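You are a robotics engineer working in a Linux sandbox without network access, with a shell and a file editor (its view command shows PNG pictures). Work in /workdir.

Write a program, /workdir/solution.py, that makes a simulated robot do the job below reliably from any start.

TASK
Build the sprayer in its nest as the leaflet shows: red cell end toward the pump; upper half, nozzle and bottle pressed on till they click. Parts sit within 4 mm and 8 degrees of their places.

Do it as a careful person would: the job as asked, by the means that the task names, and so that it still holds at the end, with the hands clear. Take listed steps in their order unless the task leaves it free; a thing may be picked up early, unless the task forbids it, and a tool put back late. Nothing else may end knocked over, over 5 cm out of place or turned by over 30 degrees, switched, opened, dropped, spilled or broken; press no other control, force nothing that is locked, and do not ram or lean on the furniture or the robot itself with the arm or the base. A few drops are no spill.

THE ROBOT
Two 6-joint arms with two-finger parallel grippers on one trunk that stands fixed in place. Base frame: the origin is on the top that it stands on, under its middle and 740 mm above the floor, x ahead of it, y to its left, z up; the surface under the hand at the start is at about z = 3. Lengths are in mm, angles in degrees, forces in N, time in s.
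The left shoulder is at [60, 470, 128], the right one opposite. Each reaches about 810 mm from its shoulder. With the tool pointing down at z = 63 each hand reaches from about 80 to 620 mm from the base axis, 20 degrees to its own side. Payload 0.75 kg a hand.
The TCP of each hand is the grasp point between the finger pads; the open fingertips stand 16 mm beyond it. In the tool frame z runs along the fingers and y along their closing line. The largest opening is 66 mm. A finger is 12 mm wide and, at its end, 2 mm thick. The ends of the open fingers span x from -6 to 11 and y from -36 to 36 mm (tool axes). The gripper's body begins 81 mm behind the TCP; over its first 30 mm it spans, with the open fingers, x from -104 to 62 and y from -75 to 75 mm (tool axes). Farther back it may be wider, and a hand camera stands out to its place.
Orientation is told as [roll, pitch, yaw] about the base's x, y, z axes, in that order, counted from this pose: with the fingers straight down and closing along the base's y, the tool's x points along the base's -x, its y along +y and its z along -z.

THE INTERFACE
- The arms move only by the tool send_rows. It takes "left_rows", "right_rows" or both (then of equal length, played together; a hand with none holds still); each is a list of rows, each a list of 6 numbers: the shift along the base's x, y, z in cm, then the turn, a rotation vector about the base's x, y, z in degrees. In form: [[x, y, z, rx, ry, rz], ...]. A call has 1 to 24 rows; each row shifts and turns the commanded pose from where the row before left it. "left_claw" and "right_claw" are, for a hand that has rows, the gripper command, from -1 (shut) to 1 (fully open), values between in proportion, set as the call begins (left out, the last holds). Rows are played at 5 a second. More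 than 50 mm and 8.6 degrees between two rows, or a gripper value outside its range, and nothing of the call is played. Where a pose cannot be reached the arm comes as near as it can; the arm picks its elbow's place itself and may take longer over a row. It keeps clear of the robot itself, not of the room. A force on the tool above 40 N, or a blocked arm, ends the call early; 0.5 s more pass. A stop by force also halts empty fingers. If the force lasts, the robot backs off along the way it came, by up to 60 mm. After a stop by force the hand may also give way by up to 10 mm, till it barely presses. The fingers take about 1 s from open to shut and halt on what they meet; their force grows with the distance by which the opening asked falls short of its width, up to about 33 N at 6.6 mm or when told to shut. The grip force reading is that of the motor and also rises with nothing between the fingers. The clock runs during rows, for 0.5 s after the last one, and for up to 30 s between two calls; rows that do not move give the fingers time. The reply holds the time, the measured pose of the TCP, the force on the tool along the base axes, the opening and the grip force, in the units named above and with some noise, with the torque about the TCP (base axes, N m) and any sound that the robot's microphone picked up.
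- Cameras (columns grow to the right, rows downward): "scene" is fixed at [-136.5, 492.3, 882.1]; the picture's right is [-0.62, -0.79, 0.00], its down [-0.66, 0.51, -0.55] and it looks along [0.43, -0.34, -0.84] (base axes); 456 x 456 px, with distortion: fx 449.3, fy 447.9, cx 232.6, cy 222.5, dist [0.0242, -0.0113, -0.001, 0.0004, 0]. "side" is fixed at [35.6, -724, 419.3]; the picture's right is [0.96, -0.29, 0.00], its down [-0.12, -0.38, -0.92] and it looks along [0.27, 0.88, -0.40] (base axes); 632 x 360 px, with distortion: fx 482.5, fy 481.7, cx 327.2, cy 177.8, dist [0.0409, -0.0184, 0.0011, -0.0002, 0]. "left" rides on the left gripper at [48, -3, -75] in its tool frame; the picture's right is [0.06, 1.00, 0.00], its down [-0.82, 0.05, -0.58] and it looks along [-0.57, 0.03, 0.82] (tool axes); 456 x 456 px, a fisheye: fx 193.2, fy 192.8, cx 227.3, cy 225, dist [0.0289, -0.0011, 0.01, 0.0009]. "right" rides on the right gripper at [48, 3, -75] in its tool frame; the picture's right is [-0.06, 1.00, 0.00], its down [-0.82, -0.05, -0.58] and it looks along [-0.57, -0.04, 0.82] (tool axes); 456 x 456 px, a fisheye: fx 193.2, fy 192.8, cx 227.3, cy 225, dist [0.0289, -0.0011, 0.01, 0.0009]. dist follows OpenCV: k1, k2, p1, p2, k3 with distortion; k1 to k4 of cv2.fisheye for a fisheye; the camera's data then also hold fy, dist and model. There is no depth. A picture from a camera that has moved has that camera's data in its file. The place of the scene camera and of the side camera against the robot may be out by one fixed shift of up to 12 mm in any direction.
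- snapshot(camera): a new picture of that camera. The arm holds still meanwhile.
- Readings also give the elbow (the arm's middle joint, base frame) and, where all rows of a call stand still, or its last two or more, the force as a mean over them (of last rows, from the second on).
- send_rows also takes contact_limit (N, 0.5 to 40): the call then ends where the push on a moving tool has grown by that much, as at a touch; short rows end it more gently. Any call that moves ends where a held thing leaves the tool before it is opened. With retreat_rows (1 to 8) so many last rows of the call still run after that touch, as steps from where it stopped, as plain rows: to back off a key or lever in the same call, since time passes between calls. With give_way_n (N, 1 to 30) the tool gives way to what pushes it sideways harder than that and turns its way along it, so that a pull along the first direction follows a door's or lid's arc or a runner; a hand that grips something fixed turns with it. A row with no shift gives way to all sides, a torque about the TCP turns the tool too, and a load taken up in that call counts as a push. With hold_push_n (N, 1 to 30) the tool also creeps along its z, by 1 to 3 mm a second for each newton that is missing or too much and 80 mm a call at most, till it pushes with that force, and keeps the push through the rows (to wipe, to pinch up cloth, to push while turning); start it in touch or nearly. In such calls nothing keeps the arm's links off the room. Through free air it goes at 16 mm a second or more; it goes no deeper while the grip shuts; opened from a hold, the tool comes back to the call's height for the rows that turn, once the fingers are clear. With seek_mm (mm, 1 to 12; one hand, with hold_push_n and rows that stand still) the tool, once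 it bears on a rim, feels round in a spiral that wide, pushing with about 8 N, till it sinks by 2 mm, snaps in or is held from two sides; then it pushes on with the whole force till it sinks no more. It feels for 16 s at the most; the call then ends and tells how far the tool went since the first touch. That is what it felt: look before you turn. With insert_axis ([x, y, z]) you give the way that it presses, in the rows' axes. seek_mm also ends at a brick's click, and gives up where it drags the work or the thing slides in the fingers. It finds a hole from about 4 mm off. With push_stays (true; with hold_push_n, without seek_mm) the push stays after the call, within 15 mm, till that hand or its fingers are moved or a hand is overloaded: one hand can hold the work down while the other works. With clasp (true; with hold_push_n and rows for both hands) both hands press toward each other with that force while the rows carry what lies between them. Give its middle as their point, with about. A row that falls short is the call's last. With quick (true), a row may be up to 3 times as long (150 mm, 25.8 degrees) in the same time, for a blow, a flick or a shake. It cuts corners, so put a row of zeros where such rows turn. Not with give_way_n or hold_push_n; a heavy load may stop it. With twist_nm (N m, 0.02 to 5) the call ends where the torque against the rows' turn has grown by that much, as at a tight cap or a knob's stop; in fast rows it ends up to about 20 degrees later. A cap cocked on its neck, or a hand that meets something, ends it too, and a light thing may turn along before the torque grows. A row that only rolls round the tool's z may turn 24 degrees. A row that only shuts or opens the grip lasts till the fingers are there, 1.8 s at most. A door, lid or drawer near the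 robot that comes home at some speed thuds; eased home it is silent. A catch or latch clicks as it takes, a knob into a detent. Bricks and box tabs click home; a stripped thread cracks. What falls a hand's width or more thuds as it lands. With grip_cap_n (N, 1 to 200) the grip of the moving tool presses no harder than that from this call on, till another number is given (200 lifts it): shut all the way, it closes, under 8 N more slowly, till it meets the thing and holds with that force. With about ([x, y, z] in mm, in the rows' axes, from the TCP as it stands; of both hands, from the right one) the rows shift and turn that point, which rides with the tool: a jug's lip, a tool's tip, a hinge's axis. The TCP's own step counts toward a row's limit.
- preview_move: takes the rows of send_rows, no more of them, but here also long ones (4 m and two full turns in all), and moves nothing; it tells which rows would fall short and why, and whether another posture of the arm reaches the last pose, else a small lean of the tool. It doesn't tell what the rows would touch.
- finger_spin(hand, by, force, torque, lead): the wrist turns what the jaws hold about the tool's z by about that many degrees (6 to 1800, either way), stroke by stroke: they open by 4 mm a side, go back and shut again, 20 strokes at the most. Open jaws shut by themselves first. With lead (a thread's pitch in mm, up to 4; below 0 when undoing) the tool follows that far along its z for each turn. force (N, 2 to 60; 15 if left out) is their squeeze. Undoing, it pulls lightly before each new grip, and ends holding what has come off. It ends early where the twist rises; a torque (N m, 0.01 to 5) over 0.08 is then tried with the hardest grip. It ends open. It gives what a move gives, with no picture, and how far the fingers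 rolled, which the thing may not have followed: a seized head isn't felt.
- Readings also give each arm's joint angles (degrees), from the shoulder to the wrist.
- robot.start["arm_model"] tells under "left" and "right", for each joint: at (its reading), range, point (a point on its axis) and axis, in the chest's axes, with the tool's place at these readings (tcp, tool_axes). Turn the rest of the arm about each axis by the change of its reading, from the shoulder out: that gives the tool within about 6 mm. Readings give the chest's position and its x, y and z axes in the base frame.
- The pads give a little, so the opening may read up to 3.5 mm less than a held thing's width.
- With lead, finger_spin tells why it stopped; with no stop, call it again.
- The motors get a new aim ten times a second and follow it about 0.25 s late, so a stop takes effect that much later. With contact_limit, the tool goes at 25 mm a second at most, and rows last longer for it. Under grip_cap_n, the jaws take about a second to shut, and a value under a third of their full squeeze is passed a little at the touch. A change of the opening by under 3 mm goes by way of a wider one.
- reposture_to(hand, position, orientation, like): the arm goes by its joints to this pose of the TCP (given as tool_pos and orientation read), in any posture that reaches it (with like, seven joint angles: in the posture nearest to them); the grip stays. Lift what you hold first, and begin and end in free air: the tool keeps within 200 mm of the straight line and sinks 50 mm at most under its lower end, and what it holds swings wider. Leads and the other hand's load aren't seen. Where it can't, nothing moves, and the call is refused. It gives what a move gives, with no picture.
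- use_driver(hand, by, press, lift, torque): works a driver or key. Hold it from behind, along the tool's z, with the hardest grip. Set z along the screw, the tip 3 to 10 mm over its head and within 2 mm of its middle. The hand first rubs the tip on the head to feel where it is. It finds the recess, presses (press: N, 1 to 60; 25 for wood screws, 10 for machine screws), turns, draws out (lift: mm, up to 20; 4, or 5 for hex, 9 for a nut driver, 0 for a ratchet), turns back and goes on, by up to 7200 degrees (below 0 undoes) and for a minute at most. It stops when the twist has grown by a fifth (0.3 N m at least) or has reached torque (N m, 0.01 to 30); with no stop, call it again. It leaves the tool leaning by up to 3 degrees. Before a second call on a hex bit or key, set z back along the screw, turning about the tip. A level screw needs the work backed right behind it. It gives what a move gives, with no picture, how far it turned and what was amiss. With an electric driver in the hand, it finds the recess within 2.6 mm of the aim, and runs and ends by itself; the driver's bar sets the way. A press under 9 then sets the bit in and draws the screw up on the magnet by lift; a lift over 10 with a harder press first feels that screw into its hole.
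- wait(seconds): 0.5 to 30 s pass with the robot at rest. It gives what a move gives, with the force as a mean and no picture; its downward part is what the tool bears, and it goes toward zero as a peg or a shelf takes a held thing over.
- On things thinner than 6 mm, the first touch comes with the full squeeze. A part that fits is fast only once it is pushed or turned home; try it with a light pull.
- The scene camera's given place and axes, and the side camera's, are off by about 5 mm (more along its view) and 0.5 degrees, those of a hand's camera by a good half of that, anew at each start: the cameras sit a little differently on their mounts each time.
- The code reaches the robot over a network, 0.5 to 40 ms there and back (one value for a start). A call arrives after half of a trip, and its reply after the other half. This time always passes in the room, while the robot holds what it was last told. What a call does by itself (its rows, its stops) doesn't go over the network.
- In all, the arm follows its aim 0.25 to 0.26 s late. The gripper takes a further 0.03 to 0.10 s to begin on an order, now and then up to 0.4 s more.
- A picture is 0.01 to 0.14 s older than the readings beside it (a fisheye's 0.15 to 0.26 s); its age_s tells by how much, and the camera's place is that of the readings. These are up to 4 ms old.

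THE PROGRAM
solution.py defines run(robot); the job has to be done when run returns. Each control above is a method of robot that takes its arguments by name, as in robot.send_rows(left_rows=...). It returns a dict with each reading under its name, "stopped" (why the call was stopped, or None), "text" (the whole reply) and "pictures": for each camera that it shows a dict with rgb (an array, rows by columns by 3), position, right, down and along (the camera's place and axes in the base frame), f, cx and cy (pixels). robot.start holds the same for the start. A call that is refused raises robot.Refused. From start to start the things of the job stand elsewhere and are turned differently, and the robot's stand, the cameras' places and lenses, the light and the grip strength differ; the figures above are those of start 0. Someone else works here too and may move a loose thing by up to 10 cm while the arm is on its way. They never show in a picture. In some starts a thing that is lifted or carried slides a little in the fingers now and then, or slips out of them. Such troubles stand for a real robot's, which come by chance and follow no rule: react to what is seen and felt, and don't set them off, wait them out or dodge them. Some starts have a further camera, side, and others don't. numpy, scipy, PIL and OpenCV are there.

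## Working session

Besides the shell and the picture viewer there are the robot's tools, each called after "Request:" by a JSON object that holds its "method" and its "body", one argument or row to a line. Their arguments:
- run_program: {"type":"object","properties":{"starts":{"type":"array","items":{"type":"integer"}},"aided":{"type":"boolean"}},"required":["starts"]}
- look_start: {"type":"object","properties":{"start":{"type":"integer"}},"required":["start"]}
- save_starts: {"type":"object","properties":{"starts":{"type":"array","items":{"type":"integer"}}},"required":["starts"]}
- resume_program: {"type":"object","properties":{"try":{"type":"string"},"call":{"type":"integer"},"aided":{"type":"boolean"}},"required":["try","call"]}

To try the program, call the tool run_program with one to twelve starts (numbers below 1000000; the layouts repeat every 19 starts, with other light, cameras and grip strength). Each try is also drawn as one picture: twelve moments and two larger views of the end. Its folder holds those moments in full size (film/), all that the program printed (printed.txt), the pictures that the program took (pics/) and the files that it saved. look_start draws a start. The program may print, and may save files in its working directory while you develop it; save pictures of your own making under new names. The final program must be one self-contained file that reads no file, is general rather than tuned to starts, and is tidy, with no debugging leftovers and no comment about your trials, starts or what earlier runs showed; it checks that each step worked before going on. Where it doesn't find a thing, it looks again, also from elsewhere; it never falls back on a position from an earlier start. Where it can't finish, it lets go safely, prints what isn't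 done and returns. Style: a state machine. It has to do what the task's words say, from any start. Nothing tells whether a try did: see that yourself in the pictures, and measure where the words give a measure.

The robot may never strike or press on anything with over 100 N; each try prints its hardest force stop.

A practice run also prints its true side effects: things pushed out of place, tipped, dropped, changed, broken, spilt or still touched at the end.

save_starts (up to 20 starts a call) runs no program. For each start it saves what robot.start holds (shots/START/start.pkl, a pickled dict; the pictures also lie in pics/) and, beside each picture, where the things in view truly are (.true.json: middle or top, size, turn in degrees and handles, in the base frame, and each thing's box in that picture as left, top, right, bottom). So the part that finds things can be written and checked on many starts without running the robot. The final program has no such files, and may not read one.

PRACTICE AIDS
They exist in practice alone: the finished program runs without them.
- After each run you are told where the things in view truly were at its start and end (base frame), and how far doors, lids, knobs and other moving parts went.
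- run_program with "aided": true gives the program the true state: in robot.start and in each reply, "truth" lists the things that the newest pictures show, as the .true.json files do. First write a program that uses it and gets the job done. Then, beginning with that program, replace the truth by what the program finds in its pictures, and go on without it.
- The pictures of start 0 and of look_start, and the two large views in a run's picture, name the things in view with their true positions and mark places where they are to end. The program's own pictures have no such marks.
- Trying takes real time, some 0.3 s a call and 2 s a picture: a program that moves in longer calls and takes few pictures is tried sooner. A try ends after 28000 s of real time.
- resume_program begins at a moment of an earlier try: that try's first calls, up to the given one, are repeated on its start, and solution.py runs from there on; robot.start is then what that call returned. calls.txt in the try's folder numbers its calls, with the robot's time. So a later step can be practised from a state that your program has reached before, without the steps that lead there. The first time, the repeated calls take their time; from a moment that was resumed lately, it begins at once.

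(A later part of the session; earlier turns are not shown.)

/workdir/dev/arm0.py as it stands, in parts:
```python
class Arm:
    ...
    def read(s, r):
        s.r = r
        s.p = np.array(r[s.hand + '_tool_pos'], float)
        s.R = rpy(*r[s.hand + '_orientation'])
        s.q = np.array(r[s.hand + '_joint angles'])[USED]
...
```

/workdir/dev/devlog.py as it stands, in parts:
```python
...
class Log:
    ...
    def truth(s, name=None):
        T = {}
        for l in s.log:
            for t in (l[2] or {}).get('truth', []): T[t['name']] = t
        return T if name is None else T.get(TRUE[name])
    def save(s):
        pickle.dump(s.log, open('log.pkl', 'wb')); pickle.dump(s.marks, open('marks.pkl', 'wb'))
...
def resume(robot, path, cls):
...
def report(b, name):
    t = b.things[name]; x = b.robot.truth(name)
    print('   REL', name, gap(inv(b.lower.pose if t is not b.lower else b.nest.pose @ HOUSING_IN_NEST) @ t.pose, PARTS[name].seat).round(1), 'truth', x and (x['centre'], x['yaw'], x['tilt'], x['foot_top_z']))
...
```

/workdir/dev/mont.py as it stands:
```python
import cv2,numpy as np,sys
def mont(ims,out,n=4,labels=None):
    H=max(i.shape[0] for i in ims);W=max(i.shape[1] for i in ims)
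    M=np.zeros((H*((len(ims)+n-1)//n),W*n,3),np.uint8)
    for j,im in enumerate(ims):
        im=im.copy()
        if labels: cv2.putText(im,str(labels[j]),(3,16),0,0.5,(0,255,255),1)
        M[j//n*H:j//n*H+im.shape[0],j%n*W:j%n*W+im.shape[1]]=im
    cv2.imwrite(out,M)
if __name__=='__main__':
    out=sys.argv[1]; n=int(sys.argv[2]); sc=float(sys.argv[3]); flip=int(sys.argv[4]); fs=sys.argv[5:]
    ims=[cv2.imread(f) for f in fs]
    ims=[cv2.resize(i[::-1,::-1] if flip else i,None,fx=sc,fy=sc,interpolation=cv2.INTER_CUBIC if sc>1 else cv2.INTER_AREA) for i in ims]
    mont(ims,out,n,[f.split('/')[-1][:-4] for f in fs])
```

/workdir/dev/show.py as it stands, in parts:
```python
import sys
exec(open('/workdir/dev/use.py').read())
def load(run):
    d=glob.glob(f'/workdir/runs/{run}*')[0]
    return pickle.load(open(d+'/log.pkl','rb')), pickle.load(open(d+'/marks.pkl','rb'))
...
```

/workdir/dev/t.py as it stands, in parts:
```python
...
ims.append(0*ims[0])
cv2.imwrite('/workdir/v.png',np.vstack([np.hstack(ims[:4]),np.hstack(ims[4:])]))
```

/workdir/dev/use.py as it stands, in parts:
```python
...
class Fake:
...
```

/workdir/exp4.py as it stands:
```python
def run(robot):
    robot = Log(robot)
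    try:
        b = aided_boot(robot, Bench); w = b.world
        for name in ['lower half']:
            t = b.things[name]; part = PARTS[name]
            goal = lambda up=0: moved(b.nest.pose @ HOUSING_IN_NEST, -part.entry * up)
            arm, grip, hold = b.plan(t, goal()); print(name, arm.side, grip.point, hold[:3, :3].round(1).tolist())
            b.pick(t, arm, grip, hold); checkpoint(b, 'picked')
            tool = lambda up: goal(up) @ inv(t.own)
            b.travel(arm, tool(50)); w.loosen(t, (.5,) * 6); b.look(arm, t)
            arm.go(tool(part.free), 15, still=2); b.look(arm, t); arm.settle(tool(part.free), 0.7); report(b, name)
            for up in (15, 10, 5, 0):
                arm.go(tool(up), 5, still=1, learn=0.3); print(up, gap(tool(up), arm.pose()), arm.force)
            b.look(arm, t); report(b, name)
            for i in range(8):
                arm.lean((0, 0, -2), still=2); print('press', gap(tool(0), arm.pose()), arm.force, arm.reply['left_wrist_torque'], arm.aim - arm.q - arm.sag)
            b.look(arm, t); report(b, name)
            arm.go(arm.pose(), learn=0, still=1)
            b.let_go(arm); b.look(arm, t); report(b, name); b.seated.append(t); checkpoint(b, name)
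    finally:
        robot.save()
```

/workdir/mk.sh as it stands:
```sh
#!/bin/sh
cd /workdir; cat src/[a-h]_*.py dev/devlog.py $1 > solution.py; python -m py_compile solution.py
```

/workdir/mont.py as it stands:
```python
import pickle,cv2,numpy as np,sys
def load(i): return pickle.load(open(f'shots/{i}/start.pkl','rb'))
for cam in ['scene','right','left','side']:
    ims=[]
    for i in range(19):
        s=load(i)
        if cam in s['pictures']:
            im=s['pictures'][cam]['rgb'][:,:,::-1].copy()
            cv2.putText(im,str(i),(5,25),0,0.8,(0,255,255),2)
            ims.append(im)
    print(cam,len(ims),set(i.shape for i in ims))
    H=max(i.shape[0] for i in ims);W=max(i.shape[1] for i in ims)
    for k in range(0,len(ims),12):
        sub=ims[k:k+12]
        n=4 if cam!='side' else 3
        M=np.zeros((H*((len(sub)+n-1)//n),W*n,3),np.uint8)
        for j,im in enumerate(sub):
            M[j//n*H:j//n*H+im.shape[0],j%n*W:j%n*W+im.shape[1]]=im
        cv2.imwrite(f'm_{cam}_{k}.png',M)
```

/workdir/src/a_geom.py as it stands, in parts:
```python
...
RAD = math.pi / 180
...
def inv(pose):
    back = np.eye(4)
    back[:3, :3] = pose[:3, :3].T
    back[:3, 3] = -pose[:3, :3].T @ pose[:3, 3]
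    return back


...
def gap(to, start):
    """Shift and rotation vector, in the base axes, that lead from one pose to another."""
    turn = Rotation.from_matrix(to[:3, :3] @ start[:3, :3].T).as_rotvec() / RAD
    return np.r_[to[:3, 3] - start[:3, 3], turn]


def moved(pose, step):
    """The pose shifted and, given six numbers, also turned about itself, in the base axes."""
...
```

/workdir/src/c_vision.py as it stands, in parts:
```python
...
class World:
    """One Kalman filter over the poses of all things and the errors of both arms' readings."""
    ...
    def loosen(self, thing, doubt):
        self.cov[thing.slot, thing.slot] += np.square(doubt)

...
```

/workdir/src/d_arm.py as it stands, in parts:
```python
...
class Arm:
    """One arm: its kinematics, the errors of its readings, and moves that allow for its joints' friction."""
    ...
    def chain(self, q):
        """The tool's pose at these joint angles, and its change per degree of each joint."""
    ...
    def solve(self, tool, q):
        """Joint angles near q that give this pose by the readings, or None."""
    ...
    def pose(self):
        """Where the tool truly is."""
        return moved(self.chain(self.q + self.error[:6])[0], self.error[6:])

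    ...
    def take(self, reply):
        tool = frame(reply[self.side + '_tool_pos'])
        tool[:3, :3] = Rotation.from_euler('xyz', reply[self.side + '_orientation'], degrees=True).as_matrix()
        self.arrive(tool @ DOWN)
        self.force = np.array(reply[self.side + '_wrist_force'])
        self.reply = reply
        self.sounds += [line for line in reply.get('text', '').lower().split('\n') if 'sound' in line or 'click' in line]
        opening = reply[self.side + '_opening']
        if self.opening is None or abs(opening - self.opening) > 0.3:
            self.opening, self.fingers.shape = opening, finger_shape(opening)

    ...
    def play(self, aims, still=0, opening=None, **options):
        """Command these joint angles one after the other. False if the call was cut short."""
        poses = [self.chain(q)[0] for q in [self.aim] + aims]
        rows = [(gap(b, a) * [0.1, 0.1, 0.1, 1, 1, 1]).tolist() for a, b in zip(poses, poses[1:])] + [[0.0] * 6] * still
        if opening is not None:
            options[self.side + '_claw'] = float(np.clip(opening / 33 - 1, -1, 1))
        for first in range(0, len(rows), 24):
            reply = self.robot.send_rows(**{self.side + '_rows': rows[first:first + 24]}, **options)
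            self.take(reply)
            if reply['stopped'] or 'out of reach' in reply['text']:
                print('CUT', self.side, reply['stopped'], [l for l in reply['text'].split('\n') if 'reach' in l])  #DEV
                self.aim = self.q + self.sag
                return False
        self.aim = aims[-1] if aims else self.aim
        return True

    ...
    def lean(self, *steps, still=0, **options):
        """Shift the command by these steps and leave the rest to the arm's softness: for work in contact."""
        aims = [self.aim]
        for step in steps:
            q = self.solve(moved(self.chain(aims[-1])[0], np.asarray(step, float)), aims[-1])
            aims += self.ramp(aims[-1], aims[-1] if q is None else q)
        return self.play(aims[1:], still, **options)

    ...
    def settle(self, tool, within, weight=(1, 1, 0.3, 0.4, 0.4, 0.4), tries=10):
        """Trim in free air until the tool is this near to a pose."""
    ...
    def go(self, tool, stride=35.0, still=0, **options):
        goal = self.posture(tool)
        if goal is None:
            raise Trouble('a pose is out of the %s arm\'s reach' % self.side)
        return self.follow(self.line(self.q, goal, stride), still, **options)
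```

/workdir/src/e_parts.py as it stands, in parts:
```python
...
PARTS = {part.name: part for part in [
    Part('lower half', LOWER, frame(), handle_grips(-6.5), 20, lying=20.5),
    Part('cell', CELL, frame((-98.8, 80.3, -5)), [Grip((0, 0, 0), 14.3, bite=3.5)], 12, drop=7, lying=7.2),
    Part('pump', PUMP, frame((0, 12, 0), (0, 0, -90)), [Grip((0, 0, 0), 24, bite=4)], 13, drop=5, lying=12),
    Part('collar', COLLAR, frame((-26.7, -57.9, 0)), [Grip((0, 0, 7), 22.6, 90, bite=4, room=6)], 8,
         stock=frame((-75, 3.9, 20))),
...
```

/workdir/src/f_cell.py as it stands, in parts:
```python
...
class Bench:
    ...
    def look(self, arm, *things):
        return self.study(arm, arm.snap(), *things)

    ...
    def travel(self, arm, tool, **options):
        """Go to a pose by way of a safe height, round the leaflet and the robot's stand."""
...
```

Request:
{"method": "resume_program", "body": {
  "try": "016_start1",
  "call": 267,
  "aided": true
}}

```text
start 1: the program ran to its end; ended at 400 s after 87 calls; force stops 0; side effects: sg nozzle is still touched; picture: runs/024_start1/film.png
truly, at the start (base frame, mm): lower housing half middle [142.0, 186.0, 8.0], turned -64.0 degrees; sprayer pump middle [96.0, -175.0, 12.0], turned 114.0 degrees; purple battery cell middle [303.0, -473.0, 7.0], turned -128.0 degrees; flanged bottle collar middle [230.0, -261.0, 20.0], turned -90.0 degrees; black-keyed switch panel middle [395.0, -224.0, 23.0], turned 0.0 degrees; muzzle plate middle [395.0, -301.0, 23.0], turned 0.0 degrees; upper housing half middle [470.0, 399.0, 10.0], turned 76.0 degrees; spray nozzle middle [334.0, -327.0, 15.0], turned 0.0 degrees; sprayer bottle middle [239.0, -322.0, 24.0], turned -90.0 degrees; sprayer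 leaflet middle [560.0, -90.0, 133.0], turned -92.0 degrees
truly, at the end (base frame, mm): lower housing half middle [284.0, -21.0, 18.0], turned -90.0 degrees; flanged bottle collar middle [316.0, -79.0, 28.0], turned -90.0 degrees; black-keyed switch panel middle [344.0, 73.0, 28.0], turned 0.0 degrees; muzzle plate middle [343.0, -121.0, 28.0], turned 0.0 degrees; upper housing half middle [284.0, -21.0, 38.0], turned -90.0 degrees; spray nozzle middle [346.0, -147.0, 24.0], turned 0.0 degrees; sprayer bottle middle [239.0, -322.0, 24.0], turned -90.0 degrees; sprayer leaflet middle [560.0, -90.0, 133.0], turned -92.0 degrees
, -115, 28] 1 90 [10, 45] | nozzle [346, -123, 27] 1 91 [17, 38]
press [-1.61 -4.92  2.44  1.18 -0.64 -0.19] [-13.82, -20.68, 10.05] None lower  [284, -17, 18] -89 0 [8, 28] | upper  [284, -17, 38] -89 0 [28, 49] | muzzle [346, -114, 28] 1 90 [10, 45] | nozzle [346, -123, 27] 1 91 [17, 38]
pull [-1.61 -4.91  2.45  1.28 -0.55 -0.16] [-7.83, -13.95, 11.03] None lower  [284, -17, 18] -89 0 [8, 29] | upper  [284, -17, 38] -89 0 [28, 49] | muzzle [346, -114, 28] 1 90 [10, 45] | nozzle [346, -123, 27] 1 91 [17, 38]
pull [-1.62 -4.71  2.44  1.08 -0.54 -0.36] [-3.21, -8.28, 9.45] None lower  [284, -17, 18] -89 0 [7, 29] | upper  [284, -17, 38] -89 0 [28, 49] | muzzle [346, -115, 28] 1 90 [10, 45] | nozzle [346, -123, 27] 1 92 [17, 38]
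pull [-1.43 -4.32  2.54  0.68 -0.45 -0.33] [-0.67, -3.6, 6.27] None lower  [284, -17, 18] -89 0 [7, 29] | upper  [284, -17, 38] -89 0 [28, 49] | muzzle [346, -115, 28] 1 91 [10, 45] | nozzle [346, -124, 27] 1 92 [17, 38]
pull [-1.14 -3.42  2.64  0.28 -0.26 -0.17] [2.27, 0.95, 4.4] None lower  [284, -17, 18] -89 0 [8, 28] | upper  [284, -17, 38] -89 0 [28, 49] | muzzle [345, -115, 28] 1 92 [10, 45] | nozzle [346, -124, 27] 1 92 [17, 38]
pull [-0.56 -2.72  2.64 -0.01 -0.07 -0.1 ] [4.31, 5.41, 1.77] None lower  [284, -18, 18] -89 0 [8, 28] | upper  [284, -18, 38] -89 0 [28, 48] | muzzle [345, -116, 28] 1 92 [10, 45] | nozzle [345, -125, 27] 0 93 [16, 38]
pull [ 0.24  0.08  2.43 -0.11 -0.07 -0.1 ] [4.48, 5.86, 1.26] None lower  [283, -20, 18] -89 0 [8, 28] | upper  [283, -20, 38] -89 0 [28, 48] | muzzle [344, -119, 28] 1 92 [10, 45] | nozzle [344, -128, 27] 0 93 [16, 38]
pull [ 1.74  2.78  2.42 -0.12 -0.17 -0.43] [4.35, 7.22, 0.08] None lower  [284, -21, 18] -91 0 [8, 28] | upper  [284, -21, 38] -91 0 [28, 48] | muzzle [343, -121, 28] -1 91 [10, 45] | nozzle [343, -130, 27] 1 93 [17, 38]
pull [ 2.63  4.48  2.31 -0.22 -0.17 -0.53] [5.39, 9.34, -1.34] None lower  [283, -21, 18] -91 0 [8, 28] | upper  [283, -21, 38] -91 0 [28, 48] | muzzle [342, -122, 28] -1 90 [11, 45] | nozzle [342, -132, 27] 1 93 [17, 38]
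pull [-2.68 15.54  3.21 -0.01 -0.18  0.08] [3.78, 4.71, -1.77] pop lower  [284, -21, 18] -90 0 [8, 28] | upper  [284, -21, 38] -90 0 [28, 48] | muzzle [343, -121, 28] 0 90 [11, 45] | nozzle [347, -143, 26] 0 93 [16, 37]
pull [-1.79 19.65  5.4   0.29 -0.38  0.02] [4.67, 4.3, -2.29] None lower  [284, -21, 18] -90 0 [8, 28] | upper  [284, -21, 38] -90 0 [28, 48] | muzzle [343, -121, 28] 0 90 [11, 45] | nozzle [346, -147, 24] 0 92 [14, 35]
```

```bash
cd /workdir; cat runs/024_start1/printed.txt | cut -c1-260 | head -31
```

```text
== nozzle right (0, -1, 0) [[0.0, 1.0, 0.0], [1.0, -0.0, 0.3], [0.3, -0.0, -1.0]]
   look 270 r tray 1.00/54 nozzle 1.00/64
   look 272 r tray 1.00/33 nozzle 0.99/76
   settle 0 [ 0.3  0.2 -0.7  1.1  0.3  0. ]
   settle 1 [ 0.2  0.3  0.8 -0.6  0.   0.3]
   gripped nozzle 16.5 [ 0.7  0.  -0.6  0.1 -0.7 -0.2] 23.6
   look 278 r tray 0.98/60 nozzle 0.93/54
   in hand [ 0.1 -0.4  0.   0.1 -0.9 -0.1] [0.2  0.19 0.93 1.35 1.99 1.15] 16.5
CHECKPOINT picked nozzle call 278 clock 356.2
   look 280 r nest 0.93/72 lower half 0.70/33 nozzle 1.00/52 upper half 0.98/86
   look 282 r nest 0.92/74 lower half 0.00/18 nozzle 1.00/52 upper half 0.93/57
   REL nozzle [  0.7 -15.7   4.6  -0.6   0.4   0. ] truth ([345.0, -143.0, 33.0], 0.0, 90, [23.0, 43.0])
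   settle 2 [ 0.   0.4 -0.9 -0.4 -0.1  0.1]
   look 286 r nest 0.93/72 lower half 0.00/21 nozzle 1.00/51 upper half 0.95/57
   settle 5 [-0.2  0.6 -0.6 -0.1  0.6  0.1]
   REL nozzle [  0.3 -13.5   0.6   0.1  -0.6  -0.1] truth ([345.0, -141.0, 30.0], 0.0, 91, [20.0, 40.0])
CHECKPOINT before nozzle call 291 clock 369.7
9 [ 0.13  9.39  1.99 -0.06  0.07  0.03] [-3.9 -4.6  1.1] None
6 [-0.37  7.32  1.39  0.34 -0.22 -0.27] [-3.7 -3.8  2. ] None
3 [-0.59  3.77  1.51  0.36 -0.14  0.27] [-3.  -3.4  1. ] None
press [-0.69  2.78  1.62  0.36 -0.04  0.1 ] [-5.37, -6.51, 1.23] None lower  [284, -18, 18] -89 0 [8, 28] | upper  [284, -18, 38] -89 0 [28, 48] | muzzle [345, -115, 28] 1 90 [11, 45] | nozzle [345, -130, 28] 0 90 [18, 38]
press [-0.8   1.89  1.83  0.37  0.05  0.13] [-6.75, -8.28, 1.93] None lower  [284, -17, 18] -89 0 [8, 28] | upper  [284, -17, 38] -89 0 [28, 48] | muzzle [345, -115, 28] 1 90 [10, 45] | nozzle [345, -130, 28] 0 90 [18, 38]
press [-1.    0.32  1.74  0.47  0.05  0.03] [-7.56, -9.68, 2.74] None lower  [284, -17, 18] -89 0 [8, 28] | upper  [284, -17, 38] -89 0 [28, 48] | muzzle [345, -115, 28] 1 90 [10, 45] | nozzle [345, -128, 28] 0 90 [18, 38]
press [-0.91 -2.07  1.84  0.47 -0.05 -0.1 ] [-7.55, -9.31, 3.04] None lower  [284, -17, 18] -89 0 [8, 28] | upper  [284, -17, 38] -89 0 [28, 48] | muzzle [345, -115, 28] 1 90 [10, 45] | nozzle [345, -126, 28] 1 90 [18, 38]
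press [-1.02 -3.75  1.74  0.38 -0.05 -0.2 ] [-7.49, -9.16, 3.6] snap lower  [284, -17, 18] -89 0 [8, 28] | upper  [284, -17, 38] -89 0 [28, 48] | muzzle [345, -115, 28] 1 90 [10, 45] | nozzle [345, -124, 28] 1 90 [18, 38]
press [-1.02 -3.85  1.84  0.38 -0.06 -0.1 ] [-7.56, -10.28, 3.61] None lower  [284, -17, 18] -89 0 [8, 28] | upper  [284, -17, 38] -89 0 [28, 48] | muzzle [345, -115, 28] 1 90 [10, 45] | nozzle [346, -124, 28] 1 90 [18, 38]
press [-1.22 -4.04  1.74  0.68 -0.25 -0.07] [-9.68, -13.22, 5.34] None lower  [284, -17, 18] -89 0 [8, 28] | upper  [284, -17, 38] -89 0 [28, 48] | muzzle [345, -115, 28] 1 90 [10, 45] | nozzle [346, -124, 28] 1 90 [18, 38]
press [-1.41 -4.23  1.84  0.88 -0.35 -0.2 ] [-11.19, -15.84, 6.52] None lower  [284, -17, 18] -89 0 [8, 28] | upper  [284, -17, 38] -89 0 [28, 48] | muzzle [346, -115, 28] 1 90 [10, 45] | nozzle [346, -123, 28] 1 90 [17, 38]
press [-1.61 -4.72  2.35  1.18 -0.54 -0.16] [-12.99, -19.33, 8.92] None lower  [284, -17, 18] -89 0 [8, 28] | upper  [284, -17, 38] -89 0 [28, 48] | muzzle [346, -115, 28] 1 90 [10, 45] | nozzle [346, -123, 27] 1 91 [17, 38]
press [-1.61 -4.92  2.44  1.18 -0.64 -0.19] [-13.82, -20.68, 10.05] None lower  [284, -17, 18] -89 0 [8, 28] | upper  [284, -17, 38] -89 0 [28, 49] | muzzle [346, -114, 28] 1 90 [10, 45] | nozzle [346, -123, 27] 1 91 [17, 38]
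pull [-1.61 -4.91  2.45  1.28 -0.55 -0.16] [-7.83, -13.95, 11.03] None lower  [284, -17, 18] -89 0 [8, 29] | upper  [284, -17, 38] -89 0 [28, 49] | muzzle [346, -114, 28] 1 90 [10, 45] | nozzle [346, -123, 27] 1 91 [17, 38]
```

```bash
cd /workdir; cat > exp13.py <<'EOF'
def run(robot):
    robot = Log(robot)
    try:
        b = resume(robot, CP, Bench); w = b.world; arm = [a for a in b.arms if a.held][0]; t = arm.held; name = t.name; part = PARTS[name]
        tool = lambda up, off: moved(b.lower.pose @ part.seat, np.r_[off, up]) @ inv(t.own)
        b.travel(arm, tool(30, (0, 0))); w.loosen(t, (.5,) * 6); w.loosen(b.lower, (1, 1, .1, .1, .1, .5)); b.look(arm, t)
        for off in OFFS:
            arm.go(tool(part.free, off), 10, still=1); w.loosen(b.lower, (1, 1, .1, .1, .1, .5)); w.loosen(t, (.5,) * 6); b.look(arm, t)
            print('== off', off)
            for up in STEPS: arm.settle(tool(up, off), 0.6, (1, 1, .5, .3, .3, .3), 8)
            arm.go(tool(0, off), 2, still=1, learn=0); s = '%s %.0f' % (gap(arm.pose(), tool(0, (0, 0)))[:3].round(1), arm.force[2])
            for i in range(3):
                arm.lean((0, 0, -2), still=2); s += ' %s %.0f' % (gap(arm.pose(), tool(0, (0, 0)))[:3].round(1), arm.reply[arm.side + '_mean force'][2])
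            print('  ', s); w.loosen(b.lower, (1, 1, .1, .1, .1, .5)); w.loosen(t, (.5,) * 6); b.look(arm, t); report(b, name); print('   lower', robot.truth('lower half')['centre'])
    finally:
        robot.save()
EOF
(echo "CP='/workdir/runs/014_start1/cp_0113.pkl'; STEPS=(8,4); OFFS=[(0,0),(1,0),(-1,0),(2,0),(-2,0),(3,0),(-3,0),(0,2),(0,-3)]"; cat exp13.py) > e.py; ./mk.sh e.py
```

```text
(no output)
```

Request:
{"method": "resume_program", "body": {
  "try": "014_start1",
  "call": 113,
  "aided": true
}}

```text
start 1: the program ran to its end; ended at 246 s after 116 calls; force stops 0; side effects: sg collar is still touched; picture: runs/025_start1/film.png
truly, at the start (base frame, mm): lower housing half middle [142.0, 186.0, 8.0], turned -64.0 degrees; sprayer pump middle [96.0, -175.0, 12.0], turned 114.0 degrees; purple battery cell middle [303.0, -473.0, 7.0], turned -128.0 degrees; flanged bottle collar middle [230.0, -261.0, 20.0], turned -90.0 degrees; black-keyed switch panel middle [395.0, -224.0, 23.0], turned 0.0 degrees; muzzle plate middle [395.0, -301.0, 23.0], turned 0.0 degrees; upper housing half middle [470.0, 399.0, 10.0], turned 76.0 degrees; spray nozzle middle [334.0, -327.0, 15.0], turned 0.0 degrees; sprayer bottle middle [239.0, -322.0, 24.0], turned -90.0 degrees; sprayer leaflet middle [560.0, -90.0, 133.0], turned -92.0 degrees
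truly, at the end (base frame, mm): lower housing half middle [284.0, -19.0, 18.0], turned -90.0 degrees; sprayer pump middle [344.0, -21.0, 27.0], turned -89.0 degrees; purple battery cell middle [246.0, 61.0, 23.0], turned -90.0 degrees; flanged bottle collar middle [317.0, -77.0, 28.0], turned -88.0 degrees; black-keyed switch panel middle [395.0, -224.0, 23.0], turned 0.0 degrees; muzzle plate middle [395.0, -301.0, 23.0], turned 0.0 degrees; upper housing half middle [470.0, 399.0, 10.0], turned 76.0 degrees; spray nozzle middle [334.0, -327.0, 15.0], turned 0.0 degrees; sprayer bottle middle [239.0, -322.0, 24.0], turned -90.0 degrees; sprayer leaflet middle [560.0, -90.0, 133.0], turned -92.0 degrees
 settle 5 [-0.1  0.3  0.5  0.6 -0.1  0.2]
   settle 1 [-0.4 -0.3 -0.2  0.7 -0.2 -0.1]
   [3.  1.7 2.8] 0 [2.9 1.6 2.8] 0 [2.9 1.6 2.9] 3 [2.9 1.7 2.9] 5
   look 167 r nest 1.00/83 lower half 0.87/63 collar 0.93/84
   REL collar [ 3.1  0.4  2.7  0.7 -0.3  0. ] truth ([320.0, -77.0, 31.0], -89.0, 88, [16.0, 45.0])
   lower [285.0, -19.0, 18.0]
   look 169 r nest 0.98/86 lower half 0.82/67 collar 0.81/90
== off (-2, 0)
   settle 4 [ 0.5 -0.5 -0.2  0.8 -0.3 -0.2]
   settle 4 [ 0.1 -0.6  0.4  1.2 -0.2 -0.2]
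   [-2.4  0.2  3.4] 0 [-2.   0.6  3.3] 3 [-2.   0.7  3.3] 4 [-1.9  0.8  3.6] 6
   look 182 r nest 0.99/83 lower half 0.76/68 collar 0.78/88
   REL collar [-2.4 -0.   3.7  0.2 -0.2  0.1] truth ([315.0, -77.0, 32.0], -89.0, 88, [17.0, 46.0])
   lower [285.0, -19.0, 18.0]
   look 184 r nest 0.99/84 lower half 0.84/62 collar 0.91/88
== off (3, 0)
   settle 2 [-0.2  0.5 -0.   0.3 -0.3 -0.4]
   settle 2 [ 0.3 -0.1  0.4  0.4 -0.5 -0.1]
   [3.6 0.4 2.4] -1 [4.  0.6 2.3] 1 [4.  0.6 2.3] 4 [4.  0.7 2.3] 6
   look 193 r nest 0.99/82 lower half 0.82/66 collar 0.91/82
   REL collar [ 3.9  0.4  2.6  0.2 -0.2 -0.1] truth ([321.0, -77.0, 30.0], -89.0, 88, [16.0, 45.0])
   lower [285.0, -19.0, 18.0]
   look 195 r nest 0.98/85 lower half 0.77/69 collar 0.77/88
== off (-3, 0)
   settle 1 [ 0.3 -0.2 -0.   0.4  0.  -0. ]
   settle 5 [ 0.5 -0.7  0.5  0.5  0.1 -0. ]
   [-3.4  0.9  3.6] 13 [-3.4  1.   3.5] 16 [-3.4  1.2  3.5] 18 [-3.6  1.3  3.1] 20
   look 206 r nest 0.97/87 lower half 0.82/68 collar 0.79/89
   REL collar [-4.   0.   3.4 -0.3  0.1 -0.2] truth ([313.0, -77.0, 31.0], -89.0, 89, [17.0, 46.0])
   lower [285.0, -19.0, 18.0]
   look 208 r nest 1.00/83 lower half 0.81/67 collar 0.85/89
== off (0, 2)
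   settle 4 [ 0.2 -0.2  0.7 -0.2 -0.4 -0.2]
   settle 2 [-0.3 -0.3  0.9  0.1 -0.5 -0.2]
   [0.4 1.9 1.3] -2 [0.4 1.8 1.2] -0 [0.9 1.7 0.8] 1 [ 0.7  1.5 -0.2] 3
   look 219 r nest 0.98/84 lower half 0.84/68 collar 0.80/81
   REL collar [ 0.8  0.3 -0.   0.5 -0.1 -0.5] truth ([318.0, -76.0, 28.0], -89.0, 88, [14.0, 42.0])
   lower [284.0, -18.0, 18.0]
   look 221 r nest 1.00/85 lower half 0.80/65 collar 0.75/87
== off (0, -3)
   settle 1 [ 0.  -0.5 -0.6 -0.8 -0.3 -0. ]
   settle 2 [ 0.2  0.4  0.3 -0.1 -0.7 -0.4]
   [-0.4 -1.7 -0. ] 3 [-0.3 -1.5 -0.2] 8 [-0.3 -1.5 -0.3] 11 [ 0.4 -0.6 -0.3] 12
   look 229 r nest 0.98/82 lower half 0.81/68 collar 0.84/80
   REL collar [ 0.5 -0.1 -0.1  0.4 -0.4 -0.1] truth ([317.0, -77.0, 28.0], -88.0, 88, [14.0, 42.0])
   lower [284.0, -19.0, 18.0]
```

```bash
cd /workdir; cat runs/025_start1/printed.txt | grep -v look| cut -c1-200 | head -36
(echo "CP='/workdir/runs/014_start1/cp_0141.pkl'; STEPS=(9,5); OFFS=[(0,0),(0,1),(0,-1),(0,2),(0,-2),(0,3),(0,-3),(2,0),(-3,0)]"; cat exp13.py) > e.py; ./mk.sh e.py
```

```text
== off (0, 0)
   settle 4 [0.2 0.8 0.6 0.7 0.7 0.1]
   settle 3 [-0.2  0.1  0.8  0.6  0.6  0.1]
   [1.1 0.2 0.4] 4 [1.1 0.6 0.3] 8 [1.1 0.6 0.3] 12 [1.2 0.6 0.3] 15
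   REL collar [ 0.7 -0.4  0.2 -0.2 -0.1 -0.1] truth ([318.0, -77.0, 28.0], -89.0, 89, [13.0, 42.0])
   lower [285.0, -19.0, 18.0]
== off (1, 0)
   settle 3 [ 0.  -0.5 -0.7  0.2 -0.1 -0.1]
   settle 2 [-0.5 -0.3 -0.2  0.7 -0.1  0.3]
   [ 1.1 -0.1  2.5] 0 [ 1.  -0.2  2.5] 2 [ 1.1 -0.1  2.5] 2 [1.1 0.  2.5] 5
   REL collar [ 1.8  0.3  3.   0.5 -0.4 -0. ] truth ([319.0, -77.0, 31.0], -89.0, 89, [16.0, 45.0])
   lower [285.0, -19.0, 18.0]
== off (-1, 0)
   settle 5 [ 0.6  0.6 -0.6  1.  -0.2  0.2]
   settle 1 [-0.2 -0.3 -0.1  1.   0.  -0.1]
   [-1.6 -0.3  3.6] 2 [-0.7  0.7  3.7] 2 [-0.8  0.6  3.6] 5 [-0.8  0.7  3.6] 6
   REL collar [-1.5 -0.   3.6  0.4 -0.3  0.2] truth ([315.0, -78.0, 31.0], -89.0, 88, [17.0, 46.0])
   lower [285.0, -20.0, 18.0]
== off (2, 0)
   settle 5 [-0.1  0.3  0.5  0.6 -0.1  0.2]
   settle 1 [-0.4 -0.3 -0.2  0.7 -0.2 -0.1]
   [3.  1.7 2.8] 0 [2.9 1.6 2.8] 0 [2.9 1.6 2.9] 3 [2.9 1.7 2.9] 5
   REL collar [ 3.1  0.4  2.7  0.7 -0.3  0. ] truth ([320.0, -77.0, 31.0], -89.0, 88, [16.0, 45.0])
   lower [285.0, -19.0, 18.0]
== off (-2, 0)
   settle 4 [ 0.5 -0.5 -0.2  0.8 -0.3 -0.2]
   settle 4 [ 0.1 -0.6  0.4  1.2 -0.2 -0.2]
   [-2.4  0.2  3.4] 0 [-2.   0.6  3.3] 3 [-2.   0.7  3.3] 4 [-1.9  0.8  3.6] 6
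   REL collar [-2.4 -0.   3.7  0.2 -0.2  0.1] truth ([315.0, -77.0, 32.0], -89.0, 88, [17.0, 46.0])
   lower [285.0, -19.0, 18.0]
== off (3, 0)
   settle 2 [-0.2  0.5 -0.   0.3 -0.3 -0.4]
   settle 2 [ 0.3 -0.1  0.4  0.4 -0.5 -0.1]
   [3.6 0.4 2.4] -1 [4.  0.6 2.3] 1 [4.  0.6 2.3] 4 [4.  0.7 2.3] 6
   REL collar [ 3.9  0.4  2.6  0.2 -0.2 -0.1] truth ([321.0, -77.0, 30.0], -89.0, 88, [16.0, 45.0])
   lower [285.0, -19.0, 18.0]
```

Request:
{"method": "resume_program", "body": {
  "try": "014_start1",
  "call": 141,
  "aided": true
}}

```text
start 1: the program ran to its end; ended at 277 s after 111 calls; force stops 0; side effects: sg plate is still touched; picture: runs/026_start1/film.png
truly, at the start (base frame, mm): lower housing half middle [142.0, 186.0, 8.0], turned -64.0 degrees; sprayer pump middle [96.0, -175.0, 12.0], turned 114.0 degrees; purple battery cell middle [303.0, -473.0, 7.0], turned -128.0 degrees; flanged bottle collar middle [230.0, -261.0, 20.0], turned -90.0 degrees; black-keyed switch panel middle [395.0, -224.0, 23.0], turned 0.0 degrees; muzzle plate middle [395.0, -301.0, 23.0], turned 0.0 degrees; upper housing half middle [470.0, 399.0, 10.0], turned 76.0 degrees; spray nozzle middle [334.0, -327.0, 15.0], turned 0.0 degrees; sprayer bottle middle [239.0, -322.0, 24.0], turned -90.0 degrees; sprayer leaflet middle [560.0, -90.0, 133.0], turned -92.0 degrees
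truly, at the end (base frame, mm): lower housing half middle [283.0, -18.0, 18.0], turned -90.0 degrees; sprayer pump middle [343.0, -20.0, 28.0], turned -89.0 degrees; purple battery cell middle [244.0, 61.0, 23.0], turned -90.0 degrees; flanged bottle collar middle [322.0, -76.0, 29.0], turned -90.0 degrees; black-keyed switch panel middle [395.0, -224.0, 23.0], turned 0.0 degrees; muzzle plate middle [343.0, -114.0, 30.0], turned 1.0 degrees; upper housing half middle [470.0, 399.0, 10.0], turned 76.0 degrees; spray nozzle middle [334.0, -327.0, 15.0], turned 0.0 degrees; sprayer bottle middle [239.0, -322.0, 24.0], turned -90.0 degrees; sprayer leaflet middle [560.0, -90.0, 133.0], turned -92.0 degrees
 3.1  1.9] 12 [-0.1  3.4  1.9] 13 [-0.3  3.8  1.7] 16
   look 194 r nest 0.90/40 lower half 0.71/58 muzzle plate 0.97/33
   REL muzzle plate [ 0.3  3.9  1.9  0.7 -0.3 -0.1] truth ([344.0, -113.0, 30.0], 0.0, 90, [12.0, 47.0])
   lower [284.0, -18.0, 18.0]
   look 196 r nest 0.97/38 lower half 0.78/46 muzzle plate 0.97/33
== off (0, -2)
   settle 1 [-0.1  0.1 -0.6 -0.3 -0.1  0.1]
   settle 1 [-0.1 -0.2  0.3 -0.2 -0.4  0. ]
   [ 0.6 -0.9  2.1] 10 [ 0.  -0.5  0. ] 8 [ 0.  -0.4 -0.1] 10 [ 0.1 -0.3 -0.1] 14
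   look 203 r nest 0.97/39 lower half 0.76/46 muzzle plate 0.91/22
   REL muzzle plate [ 0.  -0.3  0.1  0.2 -0.4  0.2] truth ([344.0, -117.0, 28.0], 1.0, 89, [10.0, 45.0])
   lower [284.0, -18.0, 18.0]
   look 205 r nest 1.00/38 lower half 0.70/61 muzzle plate 1.00/34
== off (0, 3)
   settle 3 [-0.1  0.1 -1.1  0.6  0.1 -0.3]
   settle 4 [ 0.6 -0.4 -0.4  0.7 -0.3 -0. ]
   [0.4 3.9 1.8] 11 [0.4 4.3 1.8] 13 [0.4 4.7 1.7] 14 [0.4 5.  1.7] 17
   look 217 r nest 0.97/38 lower half 0.69/55 muzzle plate 1.00/34
   REL muzzle plate [ 0.3  5.   1.7  0.5 -0.3 -0.1] truth ([345.0, -112.0, 30.0], 1.0, 90, [12.0, 47.0])
   lower [284.0, -18.0, 18.0]
   look 219 r nest 0.97/39 lower half 0.83/48 muzzle plate 1.00/34
== off (0, -3)
   settle 2 [ 0.3  0.2 -0.5 -0.4 -0.6  0. ]
   settle 2 [ 0.3  0.4  1.  -0.1 -0.9  0. ]
   [ 0.2 -2.6  2.3] 12 [ 0.2 -2.3  2.3] 12 [ 0.2 -1.9  2.4] 15 [ 0.2 -1.6  2.4] 17
   look 228 r nest 0.92/37 lower half 0.76/46 muzzle plate 1.00/34
   REL muzzle plate [ 0.3 -1.9  2.5  0.3 -0.3 -0.2] truth ([345.0, -118.0, 30.0], 1.0, 89, [13.0, 48.0])
   lower [284.0, -17.0, 18.0]
   look 230 r nest 0.95/40 lower half 0.82/50 muzzle plate 0.97/34
== off (2, 0)
   settle 1 [-0.3 -0.2  0.3  0.4 -0.1 -0.2]
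   settle 3 [ 0.1 -0.2  0.4  0.7 -0.5  0. ]
   [1.3 0.3 1.9] 1 [1.3 0.3 1.4] 1 [1.2 0.3 1.3] 4 [1.2 0.2 1.1] 6
   look 239 r nest 0.93/40 lower half 0.62/56 muzzle plate 1.00/31
   REL muzzle plate [ 0.9  1.   1.3  0.3 -0.3 -0. ] truth ([345.0, -115.0, 29.0], 1.0, 90, [11.0, 46.0])
   lower [283.0, -18.0, 18.0]
   look 241 r nest 0.97/40 lower half 0.75/51 muzzle plate 0.91/34
== off (-3, 0)
   settle 4 [ 0.4 -0.   0.8  0.5 -0.2 -0. ]
   settle 2 [-0.7  0.2 -0.1  0.5 -0.3 -0.3]
   [-1.  -0.3  2.3] 13 [-0.7  0.1  2.3] 13 [-0.6  0.8  2.3] 16 [-0.4  1.3  2.3] 17
   look 252 r nest 0.93/40 lower half 0.68/59 muzzle plate 0.97/31
   REL muzzle plate [-0.   2.2  2.1  0.6 -0.2 -0.1] truth ([343.0, -114.0, 30.0], 1.0, 90, [12.0, 47.0])
   lower [283.0, -18.0, 18.0]
```

```bash
cd /workdir; cat runs/026_start1/printed.txt | grep -v look| cut -c1-200 | head -36
```

```text
== off (0, 0)
   settle 3 [-0.5  0.1  1.1 -0.3  0.4  0.2]
   settle 2 [ 0.1  0.6  0.8  0.1  0.  -0.3]
   [-0.   0.3 -0.1] 3 [ 0.3  0.5 -0.3] 7 [ 0.3  0.9 -0.3] 11 [ 0.4  1.1 -0.3] 15
   REL muzzle plate [ 0.2  0.8 -0.3  0.4 -0.2 -0.2] truth ([344.0, -117.0, 28.0], 0.0, 90, [11.0, 45.0])
   lower [285.0, -19.0, 18.0]
== off (0, 1)
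   settle 3 [ 0.1  0.3 -0.1  0.7 -0.1  0.1]
   settle 5 [ 0.6 -0.3 -1.2  1.  -0.6  0.1]
   [0.3 3.5 2.9] -1 [-0.   3.6  2.1] 0 [-0.1  3.7  2. ] 3 [-0.1  3.8  2. ] 5
   REL muzzle plate [ 0.4  3.9  1.9  0.7 -0.7 -0.1] truth ([345.0, -113.0, 30.0], 0.0, 90, [13.0, 46.0])
   lower [284.0, -19.0, 18.0]
== off (0, -1)
   settle 1 [ 0.2 -0.4  0.6  0.1 -0.3  0.1]
   settle 3 [ 0.1  0.5  0.9  0.6 -0.9  0.2]
   [ 0.2 -0.4  1.4] -2 [0.5 0.  1.4] -0 [0.4 0.  0.5] 1 [0.4 0.1 0.5] 1
   REL muzzle plate [ 0.6  0.2  0.6  0.4 -0.7  0.3] truth ([345.0, -117.0, 28.0], 1.0, 90, [11.0, 45.0])
   lower [284.0, -18.0, 18.0]
== off (0, 2)
   settle 5 [-0.4 -0.1 -0.2  0.5  0.2 -0.2]
   settle 1 [-0.3 -0.4 -0.3  0.7  0.   0.3]
   [-0.1  2.9  2. ] 11 [-0.1  3.1  1.9] 12 [-0.1  3.4  1.9] 13 [-0.3  3.8  1.7] 16
   REL muzzle plate [ 0.3  3.9  1.9  0.7 -0.3 -0.1] truth ([344.0, -113.0, 30.0], 0.0, 90, [12.0, 47.0])
   lower [284.0, -18.0, 18.0]
== off (0, -2)
   settle 1 [-0.1  0.1 -0.6 -0.3 -0.1  0.1]
   settle 1 [-0.1 -0.2  0.3 -0.2 -0.4  0. ]
   [ 0.6 -0.9  2.1] 10 [ 0.  -0.5  0. ] 8 [ 0.  -0.4 -0.1] 10 [ 0.1 -0.3 -0.1] 14
   REL muzzle plate [ 0.  -0.3  0.1  0.2 -0.4  0.2] truth ([344.0, -117.0, 28.0], 1.0, 89, [10.0, 45.0])
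   lower [284.0, -18.0, 18.0]
== off (0, 3)
   settle 3 [-0.1  0.1 -1.1  0.6  0.1 -0.3]
   settle 4 [ 0.6 -0.4 -0.4  0.7 -0.3 -0. ]
   [0.4 3.9 1.8] 11 [0.4 4.3 1.8] 13 [0.4 4.7 1.7] 14 [0.4 5.  1.7] 17
   REL muzzle plate [ 0.3  5.   1.7  0.5 -0.3 -0.1] truth ([345.0, -112.0, 30.0], 1.0, 90, [12.0, 47.0])
   lower [284.0, -18.0, 18.0]
```

```bash
cd /workdir; python - <<'EOF'
import pickle
L=pickle.load(open('runs/026_start1/log.pkl','rb'))
for i,l in enumerate(L):
    if l[2] and l[0]=='snapshot':
        T={t['name']:t for t in l[2]['truth']}
        print(i,[(T[n]['centre'],T[n]['yaw'],T[n]['tilt']) for n in ('flanged bottle collar','lower housing half','muzzle plate') if n in T])
EOF
```

```text
143 [([321.0, -77.0, 29.0], -90.0, 78), ([285.0, -19.0, 18.0], -90.0, 0), ([341.0, -119.0, 54.0], 0.0, 90)]
145 [([321.0, -77.0, 29.0], -90.0, 78), ([285.0, -19.0, 18.0], -90.0, 0), ([344.0, -119.0, 37.0], 0.0, 90)]
155 [([321.0, -77.0, 29.0], -90.0, 77), ([285.0, -19.0, 18.0], -90.0, 0), ([344.0, -117.0, 28.0], 0.0, 90)]
157 [([322.0, -77.0, 29.0], -90.0, 77), ([285.0, -19.0, 18.0], -90.0, 0), ([345.0, -116.0, 38.0], 1.0, 89)]
170 [([322.0, -76.0, 29.0], -90.0, 77), ([284.0, -19.0, 18.0], -90.0, 0), ([345.0, -113.0, 30.0], 0.0, 90)]
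172 [([322.0, -77.0, 29.0], -90.0, 77), ([284.0, -19.0, 18.0], -90.0, 0), ([346.0, -116.0, 40.0], 0.0, 90)]
181 [([322.0, -76.0, 29.0], -90.0, 77), ([284.0, -18.0, 18.0], -90.0, 0), ([345.0, -117.0, 28.0], 1.0, 90)]
183 [([322.0, -76.0, 29.0], -90.0, 77), ([284.0, -18.0, 18.0], -90.0, 0), ([344.0, -114.0, 36.0], 0.0, 90)]
194 [([322.0, -76.0, 29.0], -90.0, 77), ([284.0, -18.0, 18.0], -90.0, 0), ([344.0, -113.0, 30.0], 0.0, 90)]
196 [([321.0, -76.0, 29.0], -90.0, 77), ([284.0, -18.0, 18.0], -90.0, 0), ([345.0, -121.0, 37.0], 0.0, 89)]
203 [([322.0, -76.0, 29.0], -90.0, 76), ([284.0, -18.0, 18.0], -89.0, 0), ([344.0, -117.0, 28.0], 1.0, 89)]
205 [([323.0, -76.0, 29.0], -90.0, 76), ([284.0, -18.0, 18.0], -90.0, 0), ([343.0, -114.0, 36.0], 1.0, 89)]
217 [([323.0, -76.0, 29.0], -90.0, 75), ([284.0, -18.0, 18.0], -89.0, 0), ([345.0, -112.0, 30.0], 1.0, 90)]
219 [([323.0, -76.0, 29.0], -90.0, 76), ([284.0, -18.0, 18.0], -89.0, 0), ([347.0, -119.0, 38.0], 1.0, 90)]
228 [([323.0, -75.0, 29.0], -90.0, 75), ([284.0, -17.0, 18.0], -89.0, 0), ([345.0, -118.0, 30.0], 1.0, 89)]
230 [([323.0, -75.0, 29.0], -90.0, 75), ([284.0, -18.0, 18.0], -89.0, 0), ([345.0, -115.0, 35.0], 1.0, 89)]
239 [([323.0, -75.0, 29.0], -90.0, 75), ([283.0, -18.0, 18.0], -89.0, 0), ([345.0, -115.0, 29.0], 1.0, 90)]
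241 [([323.0, -75.0, 29.0], -90.0, 75), ([283.0, -18.0, 18.0], -89.0, 0), ([341.0, -116.0, 38.0], 1.0, 89)]
252 [([322.0, -76.0, 29.0], -90.0, 75), ([283.0, -18.0, 18.0], -90.0, 0), ([343.0, -114.0, 30.0], 1.0, 90)]
```

```bash
cd /workdir; ls runs/026_start1/pics | head; python - <<'EOF'
import pickle
for r in ('025','026','015'):
    L=pickle.load(open(f'runs/{r}_start1/log.pkl','rb'))
    l=[l for l in L if l[0]=='now'][0]
    T={t['name']:t for t in l[2]['truth']}
    print(r,[(n[:14],T[n]['centre'],T[n]['yaw'],T[n]['tilt']) for n in T if 'leaf' not in n])
L=pickle.load(open(f'runs/014_start1/log.pkl','rb'))
for i in (113,132,141,172):
    T={t['name']:t for t in L[i][2]['truth']}
    print(i,[(n[:14],T[n]['centre'],T[n]['yaw'],T[n]['tilt']) for n in T if 'leaf' not in n])
EOF
```

```text
169_right.json
169_right.png
172_right.json
172_right.png
174_right.json
174_right.png
185_right.json
185_right.png
187_right.json
187_right.png
025 [('lower housing ', [285.0, -19.0, 18.0], -90.0, 0), ('sprayer pump', [344.0, -22.0, 28.0], -89.0, 0), ('purple battery', [246.0, 61.0, 23.0], -90.0, 0), ('flanged bottle', [232.0, -259.0, 56.0], -90.0, 91), ('black-keyed sw', [395.0, -224.0, 23.0], 0.0, 90), ('muzzle plate', [395.0, -301.0, 23.0], 0.0, 90), ('upper housing ', [470.0, 399.0, 10.0], 76.0, 0), ('spray nozzle', [334.0, -327.0, 15.0], 0.0, 90), ('sprayer bottle', [239.0, -322.0, 24.0], -90.0, 90)]
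026 [('lower housing ', [285.0, -19.0, 18.0], -90.0, 0), ('sprayer pump', [344.0, -22.0, 28.0], -89.0, 0), ('purple battery', [246.0, 61.0, 23.0], -90.0, 0), ('flanged bottle', [321.0, -77.0, 29.0], -90.0, 78), ('black-keyed sw', [395.0, -224.0, 23.0], 0.0, 90), ('muzzle plate', [395.0, -302.0, 51.0], 0.0, 91), ('upper housing ', [470.0, 399.0, 10.0], 76.0, 0), ('spray nozzle', [334.0, -327.0, 15.0], 0.0, 90), ('sprayer bottle', [239.0, -322.0, 24.0], -90.0, 90)]
015 [('lower housing ', [285.0, -20.0, 18.0], -90.0, 0), ('sprayer pump', [344.0, -22.0, 28.0], -89.0, 0), ('purple battery', [246.0, 60.0, 23.0], -90.0, 0), ('flanged bottle', [317.0, -77.0, 28.0], -90.0, 90), ('black-keyed sw', [396.0, -224.0, 52.0], 0.0, 90), ('muzzle plate', [344.0, -118.0, 28.0], 0.0, 90), ('upper housing ', [470.0, 399.0, 10.0], 76.0, 0), ('spray nozzle', [334.0, -327.0, 15.0], 0.0, 90), ('sprayer bottle', [239.0, -322.0, 24.0], -90.0, 90)]
113 [('lower housing ', [285.0, -19.0, 18.0], -90.0, 0), ('sprayer pump', [344.0, -22.0, 28.0], -89.0, 0), ('purple battery', [246.0, 61.0, 23.0], -90.0, 0), ('flanged bottle', [232.0, -259.0, 56.0], -90.0, 91), ('black-keyed sw', [395.0, -224.0, 23.0], 0.0, 90), ('muzzle plate', [395.0, -301.0, 23.0], 0.0, 90), ('upper housing ', [470.0, 399.0, 10.0], 76.0, 0), ('spray nozzle', [334.0, -327.0, 15.0], 0.0, 90), ('sprayer bottle', [239.0, -322.0, 24.0], -90.0, 90)]
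132 [('lower housing ', [285.0, -20.0, 18.0], -90.0, 0), ('sprayer pump', [344.0, -22.0, 28.0], -89.0, 0), ('purple battery', [246.0, 60.0, 23.0], -90.0, 0), ('flanged bottle', [318.0, -78.0, 28.0], -90.0, 90), ('black-keyed sw', [395.0, -224.0, 23.0], 0.0, 90), ('muzzle plate', [395.0, -301.0, 23.0], 0.0, 90), ('upper housing ', [470.0, 399.0, 10.0], 76.0, 0), ('spray nozzle', [334.0, -327.0, 15.0], 0.0, 90), ('sprayer bottle', [239.0, -322.0, 24.0], -90.0, 90)]
141 [('lower housing ', [285.0, -20.0, 18.0], -90.0, 0), ('sprayer pump', [344.0, -22.0, 28.0], -89.0, 0), ('purple battery', [246.0, 60.0, 23.0], -90.0, 0), ('flanged bottle', [318.0, -78.0, 28.0], -90.0, 90), ('black-keyed sw', [395.0, -224.0, 23.0], 0.0, 90), ('muzzle plate', [395.0, -302.0, 50.0], 0.0, 91), ('upper housing ', [470.0, 399.0, 10.0], 76.0, 0), ('spray nozzle', [334.0, -327.0, 15.0], 0.0, 90), ('sprayer bottle', [239.0, -322.0, 24.0], -90.0, 90)]
172 [('lower housing ', [285.0, -20.0, 18.0], -90.0, 0), ('sprayer pump', [344.0, -22.0, 28.0], -89.0, 0), ('purple battery', [246.0, 60.0, 23.0], -90.0, 0), ('flanged bottle', [317.0, -77.0, 28.0], -90.0, 90), ('black-keyed sw', [396.0, -224.0, 52.0], 0.0, 90), ('muzzle plate', [344.0, -118.0, 28.0], 0.0, 90), ('upper housing ', [470.0, 399.0, 10.0], 76.0, 0), ('spray nozzle', [334.0, -327.0, 15.0], 0.0, 90), ('sprayer bottle', [239.0, -322.0, 24.0], -90.0, 90)]
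```

```bash
cd /workdir; cat > dev/stiff.py <<'EOF'
exec(open('/workdir/dev/use.py').read())
rows=[]
for run in ('014','015','016','017','018','020','024','025','026'):
    L=pickle.load(open(glob.glob(f'/workdir/runs/{run}_*')[0]+'/log.pkl','rb'))
    w=World(); A={s:Arm(Fake(L[0][2]),s,w) for s in ('left','right')}
    now=[l for l in L if l[0]=='now']
    if now:
        prev=max(glob.glob('/workdir/runs/*/cp_%04d.pkl'%L.index(now[0])) if False else [p for p in glob.glob('/workdir/runs/*/cp_%04d.pkl'%[i for i,l in enumerate(L) if l[0]=='now'][0])])
        d=pickle.load(open(prev,'rb'))
        for a,(v,h) in zip(A.values(),d['arms']): a.__dict__.update(v)
    for l in L:
        if l[0]!='send_rows': continue
        for s,a in A.items():
            R=l[1].get(s+'_rows')
            if not R: continue
            P=a.chain(a.aim)[0]
            for r in R:
                P=moved(P,np.array(r)*[10,10,10,1,1,1]); q=a.solve(P,a.aim); a.aim=a.aim if q is None else q
            a.take(l[2])
            if s+'_mean force' in l[2]:
                J=a.chain(a.q)[1]; W=np.r_[l[2][s+'_wrist_force'],l[2][s+'_wrist_torque']]
                tau=J[:3].T@W[:3]/RAD/1000+J[3:].T@W[3:]
                rows.append((int(run),s=='left',*(a.aim-a.q),*tau,*W[:3]))
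D=np.array(rows); pickle.dump(D,open('/tmp/stiff.pkl','wb'))
for j in range(6):
    x=np.diff(D[:,2+j]); y=np.diff(D[:,8+j]); ok=(np.diff(D[:,0])==0)&(np.diff(D[:,1])==0)
    k=np.polyfit(x[ok],y[ok],1); print(j,k,np.std(y[ok]-np.polyval(k,x[ok])),np.std(y[ok]), np.polyfit(D[:,2+j],D[:,8+j],1))
import itertools
im=np.full((600,900,3),255,np.uint8)
for j in range(6):
    x0,y0=300*(j%3),300*(j//3); x=D[:,2+j]; y=D[:,8+j]
    for a,b,l in zip(x,y,D[:,1]): cv2.circle(im,(int(x0+10+280*(a-x.min())/np.ptp(x)),int(y0+290-280*(b-y.min())/np.ptp(y))),1,(255,0,0) if l else (0,0,255),-1)
    cv2.putText(im,'%d x %.1f..%.1f y %.1f..%.1f'%(j,x.min(),x.max(),y.min(),y.max()),(x0+5,y0+12),0,.4,(0,0,0))
cv2.imwrite('/workdir/v.png',im)
EOF
python dev/stiff.py
```

```text
0 [-0.61 -0.01] 0.45846209148751016 0.4896442799828147 [-0.77  0.04]
1 [-2.26 -0.14] 1.8298978800874572 2.3993974149352537 [-1.93 -1.05]
2 [-1.37 -0.04] 1.3403956731526627 1.5395815277742568 [-1.45 -1.55]
3 [-0.1 -0. ] 0.19289848698732381 0.19481983294287933 [-0.06 -0.03]
4 [-0.31 -0.05] 0.8798453633801209 0.8981559666289104 [-0.44  0.26]
5 [-0.03  0.  ] 0.0459933219438316 0.04684353724641616 [-0.03 -0.02]
```

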